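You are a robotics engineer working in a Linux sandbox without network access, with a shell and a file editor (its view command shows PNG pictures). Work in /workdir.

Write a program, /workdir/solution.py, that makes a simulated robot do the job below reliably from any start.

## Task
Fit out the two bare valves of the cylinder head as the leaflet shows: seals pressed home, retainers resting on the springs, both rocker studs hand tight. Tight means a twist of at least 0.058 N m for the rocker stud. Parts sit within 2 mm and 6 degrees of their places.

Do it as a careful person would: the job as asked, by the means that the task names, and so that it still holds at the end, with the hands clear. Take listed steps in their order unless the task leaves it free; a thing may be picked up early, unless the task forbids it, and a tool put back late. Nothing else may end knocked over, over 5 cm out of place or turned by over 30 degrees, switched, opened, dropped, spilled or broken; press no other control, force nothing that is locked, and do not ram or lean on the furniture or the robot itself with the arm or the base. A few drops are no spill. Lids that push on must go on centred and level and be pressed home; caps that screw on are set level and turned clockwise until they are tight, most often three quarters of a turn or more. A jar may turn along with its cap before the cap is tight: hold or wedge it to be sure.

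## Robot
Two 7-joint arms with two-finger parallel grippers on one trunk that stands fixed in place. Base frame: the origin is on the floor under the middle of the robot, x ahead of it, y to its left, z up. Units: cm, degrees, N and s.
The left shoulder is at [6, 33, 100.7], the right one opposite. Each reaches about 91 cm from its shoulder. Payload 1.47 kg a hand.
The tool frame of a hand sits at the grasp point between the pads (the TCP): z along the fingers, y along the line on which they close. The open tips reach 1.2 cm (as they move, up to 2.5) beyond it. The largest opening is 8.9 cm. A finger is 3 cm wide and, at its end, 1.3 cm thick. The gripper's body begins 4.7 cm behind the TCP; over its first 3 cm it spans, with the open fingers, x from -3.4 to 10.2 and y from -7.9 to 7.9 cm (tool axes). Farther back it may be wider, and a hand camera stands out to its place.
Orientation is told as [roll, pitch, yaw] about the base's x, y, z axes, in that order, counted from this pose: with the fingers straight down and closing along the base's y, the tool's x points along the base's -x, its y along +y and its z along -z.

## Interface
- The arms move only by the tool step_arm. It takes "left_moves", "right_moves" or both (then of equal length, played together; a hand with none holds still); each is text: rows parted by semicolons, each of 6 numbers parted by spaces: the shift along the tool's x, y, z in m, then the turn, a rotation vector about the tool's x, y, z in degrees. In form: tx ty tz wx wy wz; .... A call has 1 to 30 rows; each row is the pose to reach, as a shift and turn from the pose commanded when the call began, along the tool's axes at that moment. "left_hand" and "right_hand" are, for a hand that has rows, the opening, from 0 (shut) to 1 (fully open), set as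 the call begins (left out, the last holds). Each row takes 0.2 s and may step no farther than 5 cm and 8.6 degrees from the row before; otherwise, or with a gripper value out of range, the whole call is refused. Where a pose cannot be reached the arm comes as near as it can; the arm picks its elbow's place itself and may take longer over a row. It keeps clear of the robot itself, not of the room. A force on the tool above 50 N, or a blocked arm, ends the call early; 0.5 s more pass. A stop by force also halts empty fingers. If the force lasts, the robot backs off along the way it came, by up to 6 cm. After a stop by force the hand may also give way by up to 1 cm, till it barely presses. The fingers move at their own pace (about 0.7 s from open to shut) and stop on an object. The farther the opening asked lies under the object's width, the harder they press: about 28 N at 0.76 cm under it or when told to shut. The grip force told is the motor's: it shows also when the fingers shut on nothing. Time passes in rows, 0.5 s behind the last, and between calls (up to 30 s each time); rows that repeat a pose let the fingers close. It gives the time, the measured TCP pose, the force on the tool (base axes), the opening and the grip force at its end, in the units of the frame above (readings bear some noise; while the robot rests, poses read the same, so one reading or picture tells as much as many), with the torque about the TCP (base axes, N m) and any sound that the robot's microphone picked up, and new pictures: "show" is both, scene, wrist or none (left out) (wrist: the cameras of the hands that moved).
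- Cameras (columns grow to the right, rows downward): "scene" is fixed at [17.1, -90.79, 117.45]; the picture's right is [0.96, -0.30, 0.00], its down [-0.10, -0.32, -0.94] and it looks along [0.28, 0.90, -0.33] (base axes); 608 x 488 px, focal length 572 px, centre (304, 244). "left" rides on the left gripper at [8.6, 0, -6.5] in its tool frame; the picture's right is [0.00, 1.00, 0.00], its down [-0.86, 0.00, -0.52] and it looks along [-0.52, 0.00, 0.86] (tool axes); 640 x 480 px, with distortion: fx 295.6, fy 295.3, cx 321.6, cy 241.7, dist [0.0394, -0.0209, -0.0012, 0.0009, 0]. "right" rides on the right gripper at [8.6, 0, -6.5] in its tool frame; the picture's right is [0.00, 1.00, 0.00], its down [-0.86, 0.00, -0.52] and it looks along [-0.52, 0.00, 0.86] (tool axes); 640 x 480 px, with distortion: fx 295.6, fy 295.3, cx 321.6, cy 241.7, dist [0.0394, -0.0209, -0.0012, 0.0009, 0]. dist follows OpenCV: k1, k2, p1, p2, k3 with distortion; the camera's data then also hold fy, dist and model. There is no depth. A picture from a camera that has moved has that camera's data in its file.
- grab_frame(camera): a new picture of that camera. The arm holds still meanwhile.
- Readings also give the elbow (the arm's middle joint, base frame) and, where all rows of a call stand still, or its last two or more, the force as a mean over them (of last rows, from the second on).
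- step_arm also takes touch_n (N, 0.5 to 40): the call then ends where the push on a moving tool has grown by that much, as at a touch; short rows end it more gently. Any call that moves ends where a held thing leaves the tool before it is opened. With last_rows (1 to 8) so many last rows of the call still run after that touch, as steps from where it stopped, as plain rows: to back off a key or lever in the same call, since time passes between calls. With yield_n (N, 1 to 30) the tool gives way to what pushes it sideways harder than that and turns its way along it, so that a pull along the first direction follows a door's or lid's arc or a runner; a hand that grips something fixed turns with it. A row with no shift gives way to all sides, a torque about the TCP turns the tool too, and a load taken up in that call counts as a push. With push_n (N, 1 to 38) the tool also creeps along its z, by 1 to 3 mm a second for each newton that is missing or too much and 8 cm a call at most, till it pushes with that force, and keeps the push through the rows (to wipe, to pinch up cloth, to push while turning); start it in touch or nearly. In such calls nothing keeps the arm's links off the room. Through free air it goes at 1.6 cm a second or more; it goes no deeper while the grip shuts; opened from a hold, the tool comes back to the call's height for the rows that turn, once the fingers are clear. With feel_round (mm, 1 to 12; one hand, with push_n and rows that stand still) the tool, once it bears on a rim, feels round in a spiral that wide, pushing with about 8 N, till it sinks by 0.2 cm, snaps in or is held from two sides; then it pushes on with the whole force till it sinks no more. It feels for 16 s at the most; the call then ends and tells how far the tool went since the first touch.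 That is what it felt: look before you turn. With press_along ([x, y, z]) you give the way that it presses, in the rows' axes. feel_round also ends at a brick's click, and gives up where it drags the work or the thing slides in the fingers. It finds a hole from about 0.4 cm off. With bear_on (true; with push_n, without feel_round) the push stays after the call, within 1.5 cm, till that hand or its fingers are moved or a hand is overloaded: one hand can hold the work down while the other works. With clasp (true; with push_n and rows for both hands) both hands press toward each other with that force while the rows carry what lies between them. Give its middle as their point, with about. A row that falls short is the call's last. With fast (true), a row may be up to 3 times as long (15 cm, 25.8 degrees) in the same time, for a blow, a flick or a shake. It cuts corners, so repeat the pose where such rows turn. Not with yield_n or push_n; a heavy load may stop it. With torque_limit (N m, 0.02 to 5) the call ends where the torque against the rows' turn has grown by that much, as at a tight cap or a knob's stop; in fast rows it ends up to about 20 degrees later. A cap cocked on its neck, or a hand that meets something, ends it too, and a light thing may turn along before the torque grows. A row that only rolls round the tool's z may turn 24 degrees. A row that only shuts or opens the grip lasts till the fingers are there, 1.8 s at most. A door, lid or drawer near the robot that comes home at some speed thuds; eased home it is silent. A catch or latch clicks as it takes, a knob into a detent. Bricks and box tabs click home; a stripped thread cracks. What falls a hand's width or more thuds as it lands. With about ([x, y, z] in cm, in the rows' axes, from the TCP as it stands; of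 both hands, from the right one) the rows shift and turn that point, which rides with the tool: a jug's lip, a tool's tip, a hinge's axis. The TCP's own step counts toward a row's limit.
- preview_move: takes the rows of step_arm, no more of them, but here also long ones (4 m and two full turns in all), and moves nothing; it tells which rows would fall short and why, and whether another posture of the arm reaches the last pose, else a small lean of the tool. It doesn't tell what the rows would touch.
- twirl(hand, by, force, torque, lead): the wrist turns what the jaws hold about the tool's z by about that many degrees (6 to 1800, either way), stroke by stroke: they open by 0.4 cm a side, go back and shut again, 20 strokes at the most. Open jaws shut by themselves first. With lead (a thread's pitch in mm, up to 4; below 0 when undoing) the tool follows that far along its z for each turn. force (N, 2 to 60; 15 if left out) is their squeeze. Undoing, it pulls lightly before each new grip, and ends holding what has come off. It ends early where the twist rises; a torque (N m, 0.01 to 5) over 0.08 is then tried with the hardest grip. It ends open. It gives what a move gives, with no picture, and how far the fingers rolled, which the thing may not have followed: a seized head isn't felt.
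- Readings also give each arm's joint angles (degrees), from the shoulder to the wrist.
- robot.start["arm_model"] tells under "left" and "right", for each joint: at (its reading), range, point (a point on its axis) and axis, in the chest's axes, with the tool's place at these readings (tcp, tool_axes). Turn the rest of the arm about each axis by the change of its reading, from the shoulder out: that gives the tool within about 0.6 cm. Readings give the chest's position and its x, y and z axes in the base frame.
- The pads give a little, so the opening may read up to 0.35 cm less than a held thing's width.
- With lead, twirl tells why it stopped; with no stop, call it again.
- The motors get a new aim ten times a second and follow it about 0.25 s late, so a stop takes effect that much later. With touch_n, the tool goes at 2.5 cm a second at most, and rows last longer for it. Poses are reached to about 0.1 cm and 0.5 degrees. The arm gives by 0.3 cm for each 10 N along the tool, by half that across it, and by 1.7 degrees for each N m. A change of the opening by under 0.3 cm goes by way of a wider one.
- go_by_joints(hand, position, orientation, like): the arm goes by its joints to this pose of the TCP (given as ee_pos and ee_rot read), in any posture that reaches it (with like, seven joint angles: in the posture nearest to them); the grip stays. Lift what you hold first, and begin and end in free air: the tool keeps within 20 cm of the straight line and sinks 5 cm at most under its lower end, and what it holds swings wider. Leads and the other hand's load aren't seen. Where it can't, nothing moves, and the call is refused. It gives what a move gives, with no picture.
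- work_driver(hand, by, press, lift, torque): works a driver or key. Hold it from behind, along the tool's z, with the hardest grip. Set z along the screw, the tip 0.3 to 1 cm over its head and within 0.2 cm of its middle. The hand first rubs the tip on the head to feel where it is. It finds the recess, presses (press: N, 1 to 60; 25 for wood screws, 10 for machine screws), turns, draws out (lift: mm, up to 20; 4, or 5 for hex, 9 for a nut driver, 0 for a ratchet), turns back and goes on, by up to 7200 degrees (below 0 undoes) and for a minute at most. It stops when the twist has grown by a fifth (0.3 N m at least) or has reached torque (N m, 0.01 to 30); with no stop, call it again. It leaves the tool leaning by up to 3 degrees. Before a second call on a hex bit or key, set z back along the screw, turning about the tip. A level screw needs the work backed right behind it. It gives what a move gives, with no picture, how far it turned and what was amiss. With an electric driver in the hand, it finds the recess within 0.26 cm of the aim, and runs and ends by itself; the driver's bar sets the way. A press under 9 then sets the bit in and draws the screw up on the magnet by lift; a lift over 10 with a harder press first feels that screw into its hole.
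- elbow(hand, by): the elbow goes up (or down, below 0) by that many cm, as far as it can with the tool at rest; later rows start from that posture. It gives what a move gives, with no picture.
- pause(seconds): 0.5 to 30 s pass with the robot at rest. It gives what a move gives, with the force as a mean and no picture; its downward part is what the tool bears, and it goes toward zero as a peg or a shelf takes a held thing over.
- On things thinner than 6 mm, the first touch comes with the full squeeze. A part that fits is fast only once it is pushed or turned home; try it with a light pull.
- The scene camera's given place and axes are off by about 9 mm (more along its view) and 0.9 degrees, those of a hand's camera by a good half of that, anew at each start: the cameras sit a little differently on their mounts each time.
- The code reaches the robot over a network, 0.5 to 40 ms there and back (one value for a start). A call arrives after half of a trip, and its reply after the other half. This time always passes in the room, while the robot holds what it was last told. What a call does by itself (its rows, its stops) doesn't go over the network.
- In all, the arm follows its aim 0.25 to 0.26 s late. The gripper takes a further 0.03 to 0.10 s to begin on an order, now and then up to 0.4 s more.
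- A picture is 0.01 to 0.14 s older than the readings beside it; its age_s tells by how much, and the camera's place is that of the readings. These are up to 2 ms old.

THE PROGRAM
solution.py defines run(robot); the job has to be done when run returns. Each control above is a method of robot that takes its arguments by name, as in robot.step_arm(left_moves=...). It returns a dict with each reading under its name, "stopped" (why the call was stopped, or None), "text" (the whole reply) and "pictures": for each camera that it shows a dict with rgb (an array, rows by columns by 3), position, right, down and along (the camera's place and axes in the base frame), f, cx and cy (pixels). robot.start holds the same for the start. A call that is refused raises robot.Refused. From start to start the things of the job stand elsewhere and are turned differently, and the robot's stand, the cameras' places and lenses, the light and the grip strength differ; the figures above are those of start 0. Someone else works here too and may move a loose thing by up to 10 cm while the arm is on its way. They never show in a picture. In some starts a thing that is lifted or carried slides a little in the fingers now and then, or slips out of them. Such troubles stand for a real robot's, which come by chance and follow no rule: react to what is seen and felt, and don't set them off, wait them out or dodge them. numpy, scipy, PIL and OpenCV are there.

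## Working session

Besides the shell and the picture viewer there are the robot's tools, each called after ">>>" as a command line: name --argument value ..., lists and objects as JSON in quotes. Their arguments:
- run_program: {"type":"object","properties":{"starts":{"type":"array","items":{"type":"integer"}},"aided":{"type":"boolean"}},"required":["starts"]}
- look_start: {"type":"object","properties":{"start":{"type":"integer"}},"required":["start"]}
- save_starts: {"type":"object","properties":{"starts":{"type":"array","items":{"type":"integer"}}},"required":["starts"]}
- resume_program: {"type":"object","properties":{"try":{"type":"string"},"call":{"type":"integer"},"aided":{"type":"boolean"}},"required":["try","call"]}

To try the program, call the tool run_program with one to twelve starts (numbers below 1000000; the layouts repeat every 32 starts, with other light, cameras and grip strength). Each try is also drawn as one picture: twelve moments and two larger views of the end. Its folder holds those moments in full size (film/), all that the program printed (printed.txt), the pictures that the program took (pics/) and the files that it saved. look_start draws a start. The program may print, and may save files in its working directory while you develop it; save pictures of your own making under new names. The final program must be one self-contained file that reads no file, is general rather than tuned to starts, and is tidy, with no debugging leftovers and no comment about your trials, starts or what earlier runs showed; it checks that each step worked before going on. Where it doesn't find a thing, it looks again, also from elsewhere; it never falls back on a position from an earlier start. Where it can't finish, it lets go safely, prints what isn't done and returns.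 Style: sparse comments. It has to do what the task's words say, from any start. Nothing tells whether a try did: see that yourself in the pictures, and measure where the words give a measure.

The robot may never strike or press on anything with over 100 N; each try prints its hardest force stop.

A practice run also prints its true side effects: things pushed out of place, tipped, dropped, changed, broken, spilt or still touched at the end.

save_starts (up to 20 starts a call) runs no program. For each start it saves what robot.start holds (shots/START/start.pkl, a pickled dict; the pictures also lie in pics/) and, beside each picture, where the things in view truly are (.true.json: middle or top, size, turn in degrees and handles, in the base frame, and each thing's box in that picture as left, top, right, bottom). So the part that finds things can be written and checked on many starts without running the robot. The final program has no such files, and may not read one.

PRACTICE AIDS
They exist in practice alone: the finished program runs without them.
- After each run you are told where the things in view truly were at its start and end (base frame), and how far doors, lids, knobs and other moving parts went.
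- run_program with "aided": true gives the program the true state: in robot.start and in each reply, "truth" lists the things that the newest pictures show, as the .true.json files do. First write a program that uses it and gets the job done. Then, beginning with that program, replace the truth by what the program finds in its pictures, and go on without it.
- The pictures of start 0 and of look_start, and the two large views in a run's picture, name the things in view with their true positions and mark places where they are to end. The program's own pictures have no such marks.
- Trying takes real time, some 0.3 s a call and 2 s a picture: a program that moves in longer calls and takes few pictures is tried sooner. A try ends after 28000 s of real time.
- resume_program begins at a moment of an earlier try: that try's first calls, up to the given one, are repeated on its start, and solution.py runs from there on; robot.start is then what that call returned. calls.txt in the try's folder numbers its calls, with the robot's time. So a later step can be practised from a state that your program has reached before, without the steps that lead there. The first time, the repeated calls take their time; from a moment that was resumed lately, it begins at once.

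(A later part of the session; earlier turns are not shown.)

```bash
cd /workdir && cat src/e_arm.py src/f_plan.py
```

```text
# ---------------------------------------------------------------- arms

class Arm:
    """One arm. Every move starts from the latest reading, so errors do not add up."""

    def __init__(self, robot, side, calibration):
        self.robot, self.side, self.calibration = robot, side, calibration
        self.sign = 1 if side == "left" else -1
        self.model = robot.start["arm_model"][side]
        self.base = np.array(robot.start["chest position"]) + self.model["point"][0]
        self.held = self.taken = self.grip = None
        self.width, self.heard, self.barred = 0.0, "", []
        self.note(robot.start)

    def note(self, reply):
        """Takes in a reply. The joint angles give the TCP with less noise than its own reading."""
        model, side = self.model, self.side
        tcp = np.array(model["tcp"], float)
        for now, then, point, axis in [*zip(reply[side + "_joint angles"], model["at"], model["point"], model["axis"])][::-1]:
            tcp = point + about(np.array(axis), now - then) @ (tcp - point)
        tcp = reply["chest position"] + tcp @ np.array(reply["chest axes"])
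        self.reading = (0.75 * tcp + 0.25 * np.array(reply[side + "_ee_pos"]),
                        Rotation.from_euler("xyz", reply[side + "_ee_rot"], degrees=True).as_matrix() @ DOWN)
        self.reply, self.gap, self.stopped = reply, reply[side + "_finger_gap"], reply.get("stopped") or ""
        self.position, self.axes = self.calibration.to_head(*self.reading)

    def view(self):
        return View(self.reply, self.side, self.reading)

    @property
    def shoulder(self):
        return self.calibration.to_head(self.base)[0]

    def outward(self, position, axes):
        """The yaw at which the camera faces away from the shoulder, mid-range for the wrist."""
        way = position - 24.7 * axes[..., 2] - self.shoulder
        return np.degrees(np.arctan2(way[..., 1], way[..., 0])) + 180

    def twist(self, position, axes):
        yaw = np.degrees(np.arctan2(-axes[..., 1, 0] - axes[..., 0, 1], axes[..., 1, 1] - axes[..., 0, 0]))
        return wrap(yaw - self.outward(position, axes))

    def stretch(self, position, axes):
        """The distance from the shoulder to the wrist."""
        fingers = axes[..., 2]
        way = position - 24.7 * fingers - self.shoulder
        return norm(way - 7.6 * unit(way - fingers * np.sum(way * fingers, -1, keepdims=True)))

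    def effort(self, position, axes):
        """Nil in the middle of the arm's range, endless beyond it."""
        stretch, twist = self.stretch(position, axes), np.abs(self.twist(position, axes))
        out = (stretch > 64.2) | (stretch < 19) | (twist > 155)
        for spot, barred in self.barred:
            out = out | (norm(position - spot) < 8) & ((axes * barred).sum((-1, -2)) > 2.7)
        return np.where(out, np.inf, ramp(stretch, 61, 64) ** 2 + ramp(-stretch, -30, -19) ** 2 + 0.5 * (np.maximum(twist - 70, 0) / 70) ** 3)

    def path(self, start, end, pace=4.5, turn_pace=8.0):
        """Poses from one pose to another; the wrist turns the way that its range allows."""
        twists = [self.twist(*start), self.twist(*end)]
        wrist = self.sign * self.reply[self.side + "_joint angles"][6]
        for k, (position, axes) in enumerate((start, end)):
            if abs(wrist - twists[k]) > 250 and np.trace(axes.T @ self.axes) > 2.9:
                twists[k] += np.copysign(360, wrist)
        yaws = np.array(twists) + [self.outward(*start), self.outward(*end)]
        turned = np.hypot(yaws[1] - yaws[0], angle(start[1][:, 2], end[1][:, 2]))
        count = int(np.ceil(max(norm(end[0] - start[0]) / pace, turned / turn_pace, 1)))
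        while True:
            poses = [(start[0] + t * (end[0] - start[0]),
                      frame_of(-unit((1 - t) * start[1][:, 2] + t * end[1][:, 2]))
                      @ hand_axes((1 - t) * yaws[0] + t * yaws[1], 0)) for t in np.linspace(0, 1, count + 1)]
            if all(np.trace(a[1].T @ b[1]) > 1 + 2 * np.cos(np.radians(turn_pace + 0.2)) for a, b in zip(poses, poses[1:])):
                return poses[1:]
            count += 1

    def rows(self, poses):
        rows, last = [], np.zeros(3)
        for position, axes in poses:
            vector = Rotation.from_matrix(self.axes.T @ axes).as_rotvec(degrees=True)
            last = min((vector + k * unit(vector) for k in (0, -360, 360)), key=lambda option: norm(option - last))
            rows.append(" ".join(f"{v:.5f}" for v in (*(position - self.position) @ self.axes / 100, *last)))
        return ";".join(rows)

    def step(self, poses, gap=None, **options):
        options[self.side + "_moves"] = self.rows(poses)
        if gap is not None:
            options[self.side + "_hand"] = float(np.clip(gap / 8.9, 0, 1))
        try:
            self.note(self.robot.step_arm(**options))
        except self.robot.Refused as refusal:
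            raise Trouble(f"a move was refused: {refusal}") from None
        self.heard += str(self.reply.get("heard", ""))
        if self.held and (self.gap < self.width - 0.6 or "left the tool" in self.stopped):
            name, self.held = self.held.shape.name, None
            raise Lost(f"the {name} slipped from the fingers")

    @property
    def pose(self):
        return self.position, self.axes

    @property
    def load(self):
        """The held part where it is now."""
        return self.held.moved(*self.pose)

    def go(self, *stops, gap=None, look=False, pace=4.5, **options):
        """Moves through the poses, or until a touch that comes twice; with look, returns the picture taken at the last one."""
        stops, touch = list(stops), np.inf
        while stops:
            poses, ends = [], []
            for start, end in zip([self.pose] + stops, stops):
                poses += self.path(start, end, pace)
                ends.append(len(poses))
            count = min(len(poses), 21)
            shown = look and count == len(poses)
            self.step(poses[:count] + poses[-1:] * shown, gap, **options, **{"show": "wrist"} if shown else {})
            position, axes = poses[count - 1]
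            if self.stopped and "touch_n" in options or "left the tool" in self.stopped:
                if norm(self.position - touch) < 0.4 or "limit" in self.stopped:
                    return None
                touch, count = self.position, int(re.search(r"row (\d+)", self.stopped)[1]) - 1
            elif self.stopped or norm(self.position - position) > 1.3 or np.trace(axes.T @ self.axes) < 2.99:
                if "touch_n" in options:
                    return None
                raise Trouble(f"the {self.side} arm was held up: {self.stopped or 'out of reach'}")
            stops = [stop for stop, end in zip(stops, ends) if end > count]
        if look:
            view = self.view()
            view.holes = self.calibration.place(view)
            self.position, self.axes = view.tool
            return view

    def shift(self, way, **options):
        return self.go((self.position + way, self.axes), **options)

    def settle(self, position, axes):
        """Goes to the pose until a touch, and again while it is off; tells how far off it remains."""
        for _ in range(3):
            self.go((position, axes), touch_n=3, pace=0.3)
            if self.stopped or np.abs(self.position - position).max() < 0.11:
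                break
        return norm(self.position - position)

    def reaches(self, stops):
        """Asks the robot whether the arm can go through these poses."""
        poses = [pose for start, end in zip([self.pose] + stops, stops) for pose in self.path(start, end, 25, 50)]
        try:
            text = self.robot.preview_move(**{self.side + "_moves": self.rows(poses)})["text"]
            if "fall short" in text: log(text[:200])  #DEV
            return "fall short" not in text
        except self.robot.Refused:
            return True

    def pulled_in(self, positions, axes, limit):
        """The positions, drawn toward the shoulder where the arm would have to stretch beyond the limit."""
        for _ in range(4):
            excess = np.maximum(self.stretch(positions, axes) - limit, 0)
            positions = positions + unit((self.shoulder - positions) * [1, 1, 0]) * excess[..., None]
        return positions

    def over(self, start, end, parts, held=None):
        """The stops on a low way from pose to pose that keeps the hand, and what it holds, clear of everything."""
        points = np.r_[finger_points(self.gap, 1), BODY, held.place(held.shape.faces) if held else BODY[:1]]
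        direct, axes = map(np.array, zip(start, *self.path(start, end, 2.2, 8)))
        grid = self.pulled_in(direct + np.arange(0, 25, 1.5)[:, None, None] * Z, axes, 63.4)
        grid[0, [0, -1]] = start[0], end[0]
        free = np.array([np.minimum(clearance(world, parts), world[..., 2] - TABLE - 5).min(1)
                         for world in (row[:, None] + points @ axes.swapaxes(1, 2) for row in grid)])
        needs = np.minimum(*[free[0, k] + 0.15 * norm(grid - direct[k]) - 0.1 for k in (0, -1)])
        tight = free < np.clip(needs, 0.6, 2.5)
        levels = np.minimum(np.logical_or.accumulate(tight[::-1]).sum(0), len(grid) - 1)
        corners = [0]
        while (k := corners[-1]) < len(levels) - 1:
            slopes = (levels[k + 1:] - levels[k]) / np.arange(1, len(levels) - k)
            corners.append(len(levels) - 1 - slopes[::-1].argmax())
        return [(grid[levels[k], k], axes[k]) for k in corners if levels[k]] + [end]

    def eye_at(self, eye, yaw, tilt):
        """The pose that brings the camera there, or as near as the arm reaches."""
        axes = hand_axes(yaw, tilt)
        return self.pulled_in(eye - axes @ self.calibration.mount(self.side)[0], axes, 62.5), axes

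    def parked(self):
        spot = self.shoulder + [32, 34 * self.sign, 4]
        return spot, hand_axes(self.outward(spot, DOWN) + np.clip(self.twist(*self.pose), -120, 120), 0)

    @property
    def wound(self):
        """Whether the shoulder has swung over into the posture that has little range left."""
        _, second, third = self.reply[self.side + "_joint angles"][:3]
        return abs(third) > (90 if second < 0 else 140)

    def ease(self, unwind=False):
        """Raises an elbow that has drifted aside; in open air, a wound-up arm takes a new posture."""
        side = self.side
        try:
            if unwind and self.wound:
                log('unwind', side, self.reply[side + '_joint angles'])  #DEV
                self.note(self.robot.go_by_joints(hand=side, position=self.reply[side + "_ee_pos"],
                                                  orientation=self.reply[side + "_ee_rot"], like=[-45, 20, 0, 90, 0, 70, 0]))
                log('   ->', self.reply[side + '_joint angles'], self.stopped)  #DEV
            if 35 < abs(self.reply[side + "_joint angles"][2]) < 90:
                self.note(self.robot.elbow(hand=side, by=20))
        except self.robot.Refused as refusal:
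            print(refusal)


# ---------------------------------------------------------------- planning

def box(*spans):
    """Points on the edges and the near face of a box on the hand; the last span counts back from the TCP."""
    grid = np.stack(np.meshgrid(*[np.linspace(a, b, 2 + int((b - a) / 1.6)) for a, b in spans]), -1).reshape(-1, 3)
    ends = (grid == grid.min(0)) | (grid == grid.max(0))
    return grid[(ends.sum(1) > 1) | (grid[:, 2] == spans[2][0])] * [1, 1, -1]


# A finger's edges, from its tip up to its heel: half its width, how far out from the pad, how far from the tip.
FINGER = ([(1.5, out, 0) for out in (0, 0.5, 1.05)] + [(1.5, out, h) for out in (0, 1.3) for h in (0.4, 1, 1.6, 2.3, 3)]
          + [(1.78, out, h) for out in (0.2, 1.8) for h in (3.6, 4.6, 5.8)] + [(1.78, 1, 3.6)]
          + [(0.9, 2.4, 4.1), (0.9, 3, 4.1), (0.9, 3.6, 4.1), (0.9, 3.9, 4.5), (0.9, 3.9, 5.5), (0.9, 3.7, 6.6)])
# The gripper's body, its plug, the camera with its stalk, and the wrist.
BODY = np.concatenate([box((-2.6, 3), (-5.2, 5.2), (4.7, 15)), box((-5.5, -3.4), (-1.7, 1.7), (8, 12)),
                       box((8.4, 10.2), (-1.3, 1.3), (6.1, 9.8)), box((3, 11.1), (-1.3, 1.3), (7.7, 10)),
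                       ring(4.5, -16, 12)[0], ring(6, -22, 12)[0]])
SPINS = np.array([about(Z, yaw) for yaw in range(0, 360, 10)])
TILTS = (0, 6, 12, 18, 25, 32, 38, 45, 52, 58, 75, 90, 105, 114, 122, 135, 142, 148)
RISE = 6.0


def finger_points(gap, spacing=0.5):
    """Points on both fingers, in the tool's frame."""
    return finger_outline(spacing) + np.outer(np.sign(finger_outline(spacing)[:, 1]), Y) * gap / 2 + tip_reach(gap) * Z


@cache
def finger_outline(spacing):
    return np.array([(x, side * (out + 1e-6), -height) for half, out, height in FINGER for side in (-1, 1)
                     for x in np.linspace(-half, half, 1 + round(2 * half / spacing / (1 + (height > 2) / 2)))])


def hand_room(position, axes, gap, parts, whole=True):
    """How much room each point of the hand, or of its fingertips, has beyond what it needs. Poses may be stacked."""
    points = finger_points(gap)
    needs = 0.03 + 0.05 * (tip_reach(gap) - points[:, 2])
    if whole:
        points, needs = np.r_[points, BODY], np.r_[needs, np.full(len(BODY), 0.45)]
    else:
        points, needs = points[needs < 0.09], needs[needs < 0.09]
    return clearance(position[..., None, :] + points @ np.swapaxes(axes, -1, -2), parts) - needs


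def tightness(room):
    return np.inf if room.min() < 0 else 0.7 * np.exp(-room.min() / 0.35) + 0.02 * np.exp(-room / 0.5).sum() ** 0.7


def along(way):
    """Offsets along a way, and on upward from its end."""
    legs = [np.linspace(a, b, 1 + int(norm(b - a) / 1.1), endpoint=False) for a, b in zip(way, way[1:])]
    return np.concatenate(legs + [way[-1] + np.outer([0, 2, 4.5, 8, 12], Z)])


class Grip:
    """How a part sits in the hand: the tilt between their axes, and where on the pads its hold lies."""

    def __init__(self, shape, hold, tilt, depth, shift, yaw=0):
        height, self.width, low, high = hold
        self.tilt, self.axes = tilt, hand_axes(yaw, tilt)
        tip = shape.anchor + Z * height + self.axes @ [shift, 0, depth]
        self.position = tip - self.axes[:, 2] * tip_reach(self.width)
        self.cost = np.inf
        fingers = self.position + finger_points(self.width + 0.25, 0.25) @ self.axes.T
        for aside in (0, -0.3, 0.3) if shape.distance(fingers).min() > 0.1 else ():
            band = (shape.anchor + Z * np.linspace(low, high, 40)[:, None] + aside * X - tip) @ self.axes
            depths = -band[(np.abs(band[:, 0]) < 1.4) & (band[:, 2] < 0), 2]
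            share = min(len(depths) / 40 * (high - low) / min(high - low, 1.4), 1)
            if share > 0.25:
                self.cost = min(self.cost, 4 * (1 - share) + 3 * (1 - min(depths.max() / 0.5, 1)) + 10 * abs(aside)
                                + 0.4 * abs(shift) + 0.3 * shape.holds.index(hold) + min(abs(tilt), 45) / 60)

    @staticmethod
    @cache
    def all(shape):
        tilts = [tilt for tilt in sorted({*TILTS, *np.negative(TILTS)}) if not (60 < abs(tilt) < 130 and shape.height < 1.3)]
        depths = (-0.3, -0.13, 0.03, 0.16, 0.3, 0.5) if shape.height < 2 else (0.03, 0.3, 0.55, 0.9)
        shifts = (0, -0.5, 0.5, -1, 1) + (-1.35, 1.35) * (shape.height < 2 and shape.round)
        ways = list(product(shape.holds, tilts, depths, shifts, (0,) if shape.round else (0, 180)))
        for hold, tilt, shift in product(shape.holds, tilts, shifts) if shape.height < 1 else ():
            sine, cosine = np.sin(np.radians(tilt)), np.cos(np.radians(tilt))
            height = hold[0] if cosine > 0 else shape.height - hold[0]
            to_ground = (height - 0.05 + shift * sine * np.sign(cosine) - 1.5 * abs(sine)) / abs(cosine)
            ways.append((hold, tilt, min(to_ground, 0.6), shift))
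        grips = [Grip(shape, *way) for way in ways]
        return sorted((grip for grip in grips if grip.cost < np.inf), key=lambda grip: grip.cost)

    def pose(self, part, spin):
        axes = part.axes @ spin
        return part.position + axes @ self.position, axes @ self.axes


# A way is a list of offsets from the hand's pose at the part: one for the open hand, one for it with the part.
Access = namedtuple("Access", "cost spin gap empty laden")
Target = namedtuple("Target", "part drop cost final")
Carry = namedtuple("Carry", "cost arm part grip pick target place")


class Planner:
    """Finds the grip and the arm with which a part can be taken and put somewhere else."""

    def __init__(self, arms, others, active):
        self.arms, self.others, self.active, self.known = arms, others, active, {}

    def access(self, part, grip, arm, drop=None):
        """The best way for the arm to pick the part up or, given the drop that is allowed, to put it down."""
        key = part, grip, drop
            spins = SPINS if part.shape.round else SPINS[:1]
            positions, axes = grip.pose(part, spins)
            positions = positions + Z * (drop or 0)
            costs = (angle(axes[..., 2], -Z) / 45) ** 2
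            costs[costs > (3.2 if (drop or 0) > 1 else 2.1)] = np.inf
            for gap, whole in ((grip.width, False), (grip.width + 0.7, False), (grip.width + 0.7, True)):
                if (free := costs < np.inf).any():
                    room = hand_room(positions[free], axes[free], gap, self.others, whole)
                    costs[free] += np.where(room.min(1) < 0, np.inf, 0)
            self.known[key] = spins, positions, axes, costs, {}
        spins, positions, axes, costs, ways = self.known[key]
        costs = costs + arm.effort(positions, axes)
        best = None
        for k in np.argsort(costs):
            if costs[k] >= (best.cost - 0.3 if best else np.inf):
                break
            if k not in ways:
                ways[k] = self.ways(part, grip, positions[k], axes[k], drop is None)
            if ways[k]:
                cost, gap, empty, laden = ways[k]
                cost += costs[k] + arm.effort(positions[k] + [empty[-1], laden[-1]] + 0.5 * Z, axes[k]).max()
                if cost < (best.cost if best else np.inf):
                    best = Access(cost, spins[k], gap, empty, laden)
        return best

    def ways(self, part, grip, position, axes, picking):
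        """The opening and the ways in and out that leave the hand and the part room, with their cost."""
        ways = [np.array([0 * Z, RISE * Z])]
        back = -axes[:, 2]
        if picking and back[2] < 0.97:
            for side, lift, slant in product((0, -5, 5), (0.3, 2.2), (back, unit(back - 0.6 * Z))):
                ways.append(np.cumsum([0 * Z, 0.2 * Z, side * Y, (lift - 0.2) * Z, (RISE - lift) * slant], 0))
        best = (np.inf,)
        for (k, way), spare in product(enumerate(ways[:5]), (1.3, 0.7)):
            cost = 0.3 * (k > 0) + (spare < 1) * (0.6 if picking else 0.2)
            if cost < best[0] - 0.3:
                cost += tightness(hand_room(position + along(way), axes, grip.width + spare, self.others))
                best = min(best, (cost, grip.width + spare, way), key=lambda option: option[0])
        body = part.place(part.shape.faces)
        for way in [best[2]] + ways if best[0] < np.inf else ():
            room = clearance(body + along(way)[:, None], self.others).min(1)
            if not picking or (room.min() > min(room[0], 0.2) - 0.05 and room[-6:].min() > min(room[0] + 0.1, 0.2) - 0.05
                               and hand_room(position + along(way), axes, grip.width, self.others).min() > 0):
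                return *best, way
        return None

    def carry(self, part, targets):
        """The best carry to any of the targets; a weak grip counts for more on the way to a final place."""
        best, bound = None, np.inf
        for grip in Grip.all(part.shape):
            if grip.cost > bound:
                break
            for arm in self.arms:
                pick = self.access(part, grip, arm)
                for target in targets if pick else ():
                    if place := self.access(target.part, grip, arm, target.drop):
                        cost = (grip.cost + 2 * target.final * max(grip.cost - 2.5, 0) + pick.cost + place.cost
                                + target.cost + 0.3 * (arm is not self.active))
                        if cost < (best.cost if best else np.inf):
                            best = Carry(cost, arm, part, grip, pick, target, place)
                            bound = min(bound, cost - 1.2, grip.cost + 1.5 + target.cost)
        return best

    def spots(self):
        """Two places on the open table, far from the parts."""
        spots = np.array([(-24, y, TABLE + 1) for y in range(-24, 25, 2)], float)
        room = np.min([norm(spots - part.middle) for part in self.others] + [np.full(len(spots), 9)], 0)
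        room -= np.abs(spots[:, 1] - 5) / 30
        first = spots[room.argmax()]
        return first[:2], spots[np.where(np.abs(spots[:, 1] - first[1]) < 10, -9, room).argmax(), :2]

    def rests(self, shape):
        """Poses in which a part may be put down for a new grip."""
        return ([Target(resting(shape, *spot, 0, heading), 0.1, 0, False)
                 for spot in self.spots() for heading in ([0] if shape.round else [0, 90, 270])]
                + [Target(resting(shape, *spot, 90, heading), 0.7, 1, False)
                   for spot in self.spots() for heading in range(0, 360, 45) if shape.height > 1.3])

    def tips(self, shape):
        """Poses just over the table from which a flat part falls onto its right side."""
        return [Target(resting(shape, *spot, lean, heading), drop, (lean - 66) / 3 + 2 * drop, False)
                for spot in self.spots() for heading in range(45, 360, 45) for lean, drop in ((72, 1.3), (72, 1.8), (76, 1.3))]

    def route(self, part, targets):
        """The first carry on the way to one of the targets: straight there, or by way of the table."""
        def cheapest(carries):
            return min(filter(None, carries), key=lambda carry: carry.cost, default=None)

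        if part.shape in (SEAT, RETAINER) and part.lean > 110:
            return self.carry(part, self.tips(part.shape))
        starts = [part]
        if part.shape in (SHIM, SPRING):
            starts = [p for p in (part, Part.around(part.shape, part.middle, part.axes @ about(X, 180))) if p.lean < 125]
        best = cheapest(self.carry(start, targets) for start in starts)
        if best and best.cost < 8:
            return best
        # A small part that lies awkwardly can also be taken askew.
        askew = [Part.around(part.shape, part.middle, about(Z, yaw) @ part.axes)
                 for yaw in (-28, -14, 14, 28) if part.shape is SEAL and 45 < part.lean < 135]
        rests, found = self.rests(part.shape), []
        for group in (starts, askew):
            for rest in rests:
                first = cheapest(self.carry(start, [rest]) for start in group)
                if first and (second := self.carry(rest.part, targets) if targets else first):
                    found.append(first._replace(cost=first.cost + second.cost))
                    if rest.cost == 0 or len(found) > 3:
                        break
            if found or best:
                break
        return cheapest(found + [best])
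```

```bash
cd /workdir && sed -n 1,300p src/g_job.py
```

```text
# ---------------------------------------------------------------- the job

LEFT, RIGHT = VALVES.values()
THREAD, LEAD = 1.1, 0.19
TIGHT = 0.085
# The parts in their places, in the leaflet's order; the studs as they stand before they are screwed in.
GOALS = [Part(shape, place) for shape, *place in [
    (SHIM, 0, LEFT, 0), (PLATE, STUD_X, (LEFT + RIGHT) / 2, BOSS_TOP),
    (SEAT, 0, LEFT, 0.15), (SEAT, 0, RIGHT, 0), (STUD, STUD_X, LEFT, 2.15), (STUD, STUD_X, RIGHT, 2.15),
    (SEAL, 0, LEFT, 1.05), (SEAL, 0, RIGHT, 1.05), (SPRING, 0, LEFT, 0.32), (SPRING, 0, RIGHT, 0.17),
    (RETAINER, 0, LEFT, 4.92), (RETAINER, 0, RIGHT, 4.77)]]
STEPS = [*product(["fit"], GOALS[:6]), *product(["screw in", "tighten"], GOALS[4:6]), *product(["fit"], GOALS[6:])]
# For each shape: the height at which it first meets something on its way down, how far above its place
# it may stop and still be past every rim for sure, and the score at which it counts as seen there.
Entry = namedtuple("Entry", "height slack score")
ENTRY = {SHIM: Entry(STEM_TOP, 1.2, 0.7), PLATE: Entry(BOSS_TOP + 0.3, 0.3, 0.35), SEAT: Entry(STEM_TOP, 0.45, 0.85),
         STUD: Entry(2.5, -9, 0.22), SEAL: Entry(STEM_TOP, 2.0, 0.55), SPRING: Entry(STEM_TOP, 0.3, 0.42),
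         RETAINER: Entry(5.4, 0.22, 0.53)}


def label(goal):
    side = "left" if goal.position[1] > LEFT - 1 else "right"
    return goal.shape.name if goal.shape in (SHIM, PLATE) else f"{side} {goal.shape.name}"


def hand_pose(held, axes, goal):
    """The hand's pose, near these axes, that brings the held part to the goal."""
    if held.shape.round:
        frame = frame_of(axes @ held.axes[:, 2])
        axes = frame @ frame_of(goal.axes[:, 2] @ frame) @ frame.T @ axes
    else:
        axes = goal.axes @ held.axes.T
    return goal.position - axes @ held.position, axes


def likeliest(parts):
    return max(parts, key=lambda part: part.score)


def misplacement(part, goal):
    """How far the part is off sideways; for the plate, at the worse of its holes."""
    points = np.outer([0] if part.shape.round else [-2.37, 2.37], Y)
    return norm((part.place(points) - goal.place(points))[:, :2]).max()


class Job:
    def __init__(self, robot):
        self.robot, self.calibration = robot, Calibration(np.zeros(4), [])
        self.arms = [Arm(robot, side, self.calibration) for side in SIDES]
        self.active, self.loose, self.fitted, self.done = None, [], {}, set()
        self.surveys, self.fresh, self.unsure = 0, False, True

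    @property
    def todo(self):
        return [step for step in STEPS if step not in self.done]

    def others(self, part=None):
        return [other for other in [*self.loose, *self.fitted.values()] if other is not part]

    def use(self, arm):
        """Gets the other arm out of this one's way, and this one into a good posture."""
        if self.active is not arm or arm.wound:
            self.park()
            self.active = arm
            arm.note(arm.reply)
        arm.ease()

    def travel(self, arm, pose, **options):
        for _ in range(2):
            self.use(arm)
            view = arm.go(*arm.over(arm.pose, pose, self.others(), arm.held), **options)
            if arm.held or not arm.wound:
                break
        return view

    def park(self):
        if arm := self.active:
            arm.go(*arm.over(arm.pose, arm.parked(), self.others(), arm.held))
            arm.ease(unwind=True)
        self.active = None

    # ------------------------------------------------------------ looking

    def locate(self):
        """Finds the head in the first pictures, or else from high above the bench."""
        for tilt in (None, 35, 50, 20):
            for arm in self.arms if tilt else ():
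                arm.go((np.array([45, 20 * arm.sign, 115]), hand_axes(-20 * arm.sign, tilt - 20)), look=True)
            views = [arm.view() for arm in self.arms]
            found = sorted(((find_head(view), view) for view in views), key=lambda pair: -pair[0][0])
            if found[0][0][0] > 4:
                calibration = Calibration(found[0][0][1:], views)
                if max([calibration.place(view) for _, view in found]) > 4:
                    break
        else:
            raise Trouble("the cylinder head was not found")
        self.calibration, self.active = calibration, self.arms[0]
        for arm in self.arms:
            arm.calibration = calibration
            arm.note(arm.reply)

    def survey(self):
        """Looks over the bench with both hands and finds the loose parts; each survey looks from new places."""
        offset = np.array([(0, 0, 0), (-2, 4, -2), (2, -5, 1), (0, 2, 3)][self.surveys % 4])
        self.surveys += 1
        views = []
        for arm in sorted(self.arms, key=lambda arm: (arm is self.active) == (self.surveys == 1)):
            s = arm.sign
            poses = [arm.eye_at(offset + (x, y * s, z), yaw * s, tilt) for x, y, z, yaw, tilt in [
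                (-20, -6, 15, 90, 12), (-20, 15, 15, 90, 12), (-6, 9, 21, 130, 35), (-6, 5, 21, 230, 35),
                (-23, 12, 15, -90, 12), (-23, 33, 15, -90, 12)]]
            for pose in poses[::-1] if arm.twist(*arm.pose) * s > 0 else poses:
                try:
                    views.append(self.travel(arm, pose, gap=8.9, look=True))
                except Trouble as trouble:
                    print(trouble)
        for view in views:
            self.calibration.place(view, learn=False)
        sights = [Sight(view) for view in views]
        self.loose, self.fresh, self.unsure = [], True, False
        self.recheck(sights)
        for deck in (False, True):
            for goal in [goal for verb, goal in self.todo if verb == "fit" and goal not in self.fitted][:2] if deck else ():
                if self.missing(goal.shape):
                    self.take_stock(goal, sights)
            wanted = [shape for shape in (SHIM, SEAL, SEAT, PLATE, SPRING, STUD, RETAINER) if self.missing(shape)]
            search = wanted and Search(sights, deck)
            for shape in wanted:
                found = search.find(shape, self.missing(shape), self.others())
                self.loose += [part for part in found if part.score > (1 + 0.2 * deck) * shape.sure]
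        log('survey', [v.holes for v in views], np.round(self.calibration.state[:3], 2), ' '.join('%s%.2f' % (p.shape.name[-4:], p.score) for p in self.loose))  #DEV
        record_survey(views, self)  #DEV

    def missing(self, shape):
        return sum(goal.shape is shape for goal in GOALS) - sum(part.shape is shape for part in self.others())

    def feel_height(self):
        """Touches the table at a free spot, as the pictures leave its height a millimetre unsure."""
        arm, spot = self.active, np.r_[Planner(self.arms, self.loose, self.active).spots()[0], TABLE]
        self.travel(arm, (spot + 9 * Z, hand_axes(arm.outward(spot, DOWN) + 90 * arm.sign, 0)), gap=0)
        arm.go((spot + (tip_reach(0) + 0.8) * Z, arm.axes), touch_n=2)
        arm.shift(-1.5 * Z, touch_n=2, pace=0.1)
        log('felt', bool(arm.stopped), round(arm.reading[0][2] - tip_reach(0) - TABLE, 2), round(self.calibration.state[2], 2))  #DEV
        if arm.stopped and abs(arm.position[2] - tip_reach(0) - TABLE) < 0.6:
            self.calibration.felt_height(arm.reading[0][2] - tip_reach(0) - TABLE)
        arm.shift(7 * Z)

    def sharpen(self, part, view):
        """The loose part as a close view shows it; the parts round it must be where they were, too."""
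        sight, others, shape = Sight(view), self.others(part), part.shape
        for other in self.loose if not self.fresh else ():
            if other is not part and sight.shows(other.place(other.shape.faces) + 0.3 * Z, self.others(other)).mean() > 0.9:
                if fit(other, [sight], (0.2, 0.2, 0.05, 1, 1, 1), self.others(other), stages=2).score < 0.35 * other.shape.sure:
                    raise Lost(f"a {other.shape.name} is not where it was")
        if not sight.model(part, others):
            return part
        tilt = 5 if shape.height < 1 else 3 if 3 < part.lean < 177 else 0.3
        spin = 3 if shape is PLATE or 45 < part.lean < 135 else 0
        seen = likeliest(fit(part, [sight], (play, play, 0.03, tilt, tilt, spin), others) for play in (0.15, 0.45))
        record('pick', view, part, others, seen)  #DEV
        if seen.score < 0.6 * shape.sure and seen.edge_score < 0.3:
            raise Lost(f"the {shape.name} is not where it was")
        return settled(seen)

    def look_at_load(self, arm, pose, doubt=False):
        """Moves to the pose and sees how the part sits in the fingers: as it was taken, or after a slide."""
        view = arm.go(pose, look=True)
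        sights, others, load = [Sight(view)], self.others(), arm.taken.moved(*arm.pose)
        shape = load.shape
        seen = fit(load, sights, (0.12, 0.04, 0.05, 0.4, 2 if shape.height < 1 else 0.6, 0.3), others, arm.axes)
        play = (0.12, 0.05, 0.2, 0.4, 0.6, 0) if shape is STUD and not doubt else (0.25, 0.05, 0.2, 1, 5, 1)
        slid = likeliest(fit(Part(shape, load.position - drop * Z, load.axes), sights, play, others, arm.axes)
                         for drop in (0, 0.45, 0.9))
        record('held', view, load, others, seen)  #DEV
        if slid.score > seen.score + (0.02 if doubt else 0.06):
            log('SLID %.2f' % slid.score, np.round(slid.middle - load.middle, 2), round(slid.lean))  #DEV
            seen = slid
        arm.held = seen.within(*arm.pose)

    def inspect(self, goal, sights):
        """The part at this place as the sights show it, if there is one, and whether it sits right."""
        shape = goal.shape
        others = [part for part in self.others() if part.shape is not shape or misplacement(part, goal) > 1]
        if shape is PLATE:
            seen = likeliest(fit(goal, sights, (play, play, 0.02, 0.5, 0.5, 10 * play), others) for play in (0.15, 0.45))
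        else:
            seen = fit(goal, sights, (0.05, 0.05, 0.1, 1.5, 1.5, 0), others)
        if shape not in (PLATE, STUD):
            high = likeliest(fit(Part(shape, goal.position + lift * Z), sights, (0.1, 0.1, 0.2, 6, 6, 0), others)
                             for lift in np.arange(0.35, ENTRY[shape].height - goal.position[2] + 0.4, 0.6))
            seen = high if high.score > seen.score + 0.06 else seen
        record('placed', sights[0].view, goal, others, seen)  #DEV
        if seen.score < ENTRY[shape].score:
            return None, False
        slack = 0.27 if shape is PLATE else 0.2
        return seen, misplacement(seen, goal) < slack and seen.position[2] < goal.position[2] + 0.25 and seen.lean < 6

    def take_stock(self, goal, sights, sure=False):
        """Notes the part at this place as fitted or as loose; tells whether there is one."""
        seen, right = self.inspect(goal, sights)
        if right or sure:
            self.fitted[goal] = Part(goal.shape, goal.position)
        elif seen:
            self.loose.append(seen)
        return bool(seen or sure)

    def recheck(self, sights):
        """Reopens the steps whose parts lie open to knocks and have left their places."""
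        stacks = [[goal for goal in GOALS if goal in self.fitted and not norm(goal.position[:2] - [0, y])] for y in (LEFT, RIGHT)]
        studs = [goal for goal in GOALS[4:6] if goal in self.fitted and ("screw in", goal) not in self.done]
        gone = [goal for goal in [stack[-1] for stack in stacks if stack] + studs if not self.inspect(self.fitted[goal], sights)[0]]
        if GOALS[1] in self.fitted and GOALS[5] not in self.fitted and not self.inspect(GOALS[1], sights)[1]:
            gone += [GOALS[1], *studs]
        for goal in set(gone):
            log('REOPEN', label(goal))  #DEV
            del self.fitted[goal]
            self.done.discard(("fit", goal))

    # ------------------------------------------------------------ handling

    def plan(self, parts, targets=()):
        """The first of the parts that can be carried toward a target, or else aside, and its carry."""
        for part in parts:
            planner = Planner(self.arms, self.others(part), self.active)
            for _ in range(8):
                carry = planner.route(part, targets)
                if not carry:
                    break
                log('plan', describe(carry))  #DEV
                if self.in_reach(part, carry):
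                    return part, carry
        return None

    def in_reach(self, part, carry):
        """Asks the robot about the carry, and bars the pose that it cannot reach."""
        arm, grip = carry.arm, carry.grip
        self.use(arm)
        pick, place = grip.pose(carry.part, carry.pick.spin), grip.pose(carry.target.part, carry.place.spin)
        before, after, above = [(pose[0] + way[-1], pose[1]) for pose, way in (
            (pick, carry.pick.empty), (pick, carry.pick.laden), (place, carry.place.laden))]
        first = arm.over(arm.pose, before, self.others()) + [pick, after]
        if arm.reaches(first + arm.over(after, above, self.others(part), carry.part.within(*pick)) + [place]):
            return True
        arm.barred.append(place if arm.reaches(first) else pick)
        return False

    def pick(self, part, carry):
        arm, grip, access = carry.arm, carry.grip, carry.pick
        position, axes = grip.pose(carry.part, access.spin)
        seen = self.sharpen(part, self.travel(arm, (position + access.empty[-1], axes), gap=access.gap, look=True))
        self.loose[self.loose.index(part)], self.fresh = seen, False
        taken = carry.part.within(part.position, part.axes).moved(seen.position, seen.axes)
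        position, axes = hand_pose(carry.part.within(position, axes), axes, taken)
        way = [(position + offset, axes) for offset in access.empty[:0:-1]]
        arm.go(*way[1:], (position + access.empty[1] * min(1, 1.2 / norm(access.empty[1])), axes), touch_n=3)
        if not arm.stopped:
            flat = part.shape.height < 1 and hand_room(position, axes, grip.width, (), False).min() < 0.1
            arm.settle(position - 0.4 * flat * Z, axes)
        log('pick off', np.round(arm.position - position, 2), bool(arm.stopped))  #DEV
        if norm(arm.position - position) > 0.55:
            arm.go(*[pose for pose in way[::-1] if pose[0][2] > arm.position[2]], touch_n=6)
            arm.barred.append((position, axes))
            raise Lost(f"the fingers met something on their way to the {part.shape.name}")
        arm.step([arm.pose], gap=0)
        log('grip %.2f/%.2f' % (arm.gap, grip.width), arm.reply[arm.side + '_finger_force'], arm.reply[arm.side + '_force'])  #DEV
        if not -0.45 < arm.gap - grip.width < 0.5:
            arm.step([arm.pose], gap=access.gap)
            arm.go(*way[::-1], touch_n=6)
            raise Lost(f"the fingers missed the {part.shape.name}")
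        arm.held = arm.taken = taken.within(*arm.pose)
        arm.held.position[1] -= arm.held.middle[1]
        arm.width, arm.grip = arm.gap, grip
        self.loose.remove(seen)
        way = [(position + offset, axes) for offset in access.laden[1:]]
        try:
            arm.go(*way, pace=2)
        except Lost:
            arm.go(*[pose for pose in way if pose[0][2] > arm.position[2]], touch_n=6)
            raise

    def release(self, arm, gap):
        arm.held = None
        arm.step([arm.pose], gap=gap)

    def put_down(self, arm, target, place):
        """Lowers the held part onto the table; one that is to tip over is let go just above it."""
        rest = target.part
        position, axes = hand_pose(arm.held, arm.grip.pose(rest, place.spin)[1], rest)
        self.travel(arm, (position + (target.drop + 2) * Z, axes))
        if target.drop > 1:
            arm.go((position + (target.drop - 0.4) * Z, axes), touch_n=2)
            self.unsure = True
        else:
            self.look_at_load(arm, (position + 2 * Z, axes))
            position, axes = hand_pose(arm.held, axes, rest)
            arm.go((position + 0.8 * Z, axes), (position - 0.5 * Z, axes), touch_n=2)
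            self.loose.append(Part(rest.shape, np.r_[arm.load.position[:2], rest.position[2]], rest.axes))
        log('put down', np.round(arm.load.position - rest.position, 2), truth_near(arm.load, rest))  #DEV
        self.release(arm, place.gap)
        arm.shift(RISE * Z, touch_n=8)
```

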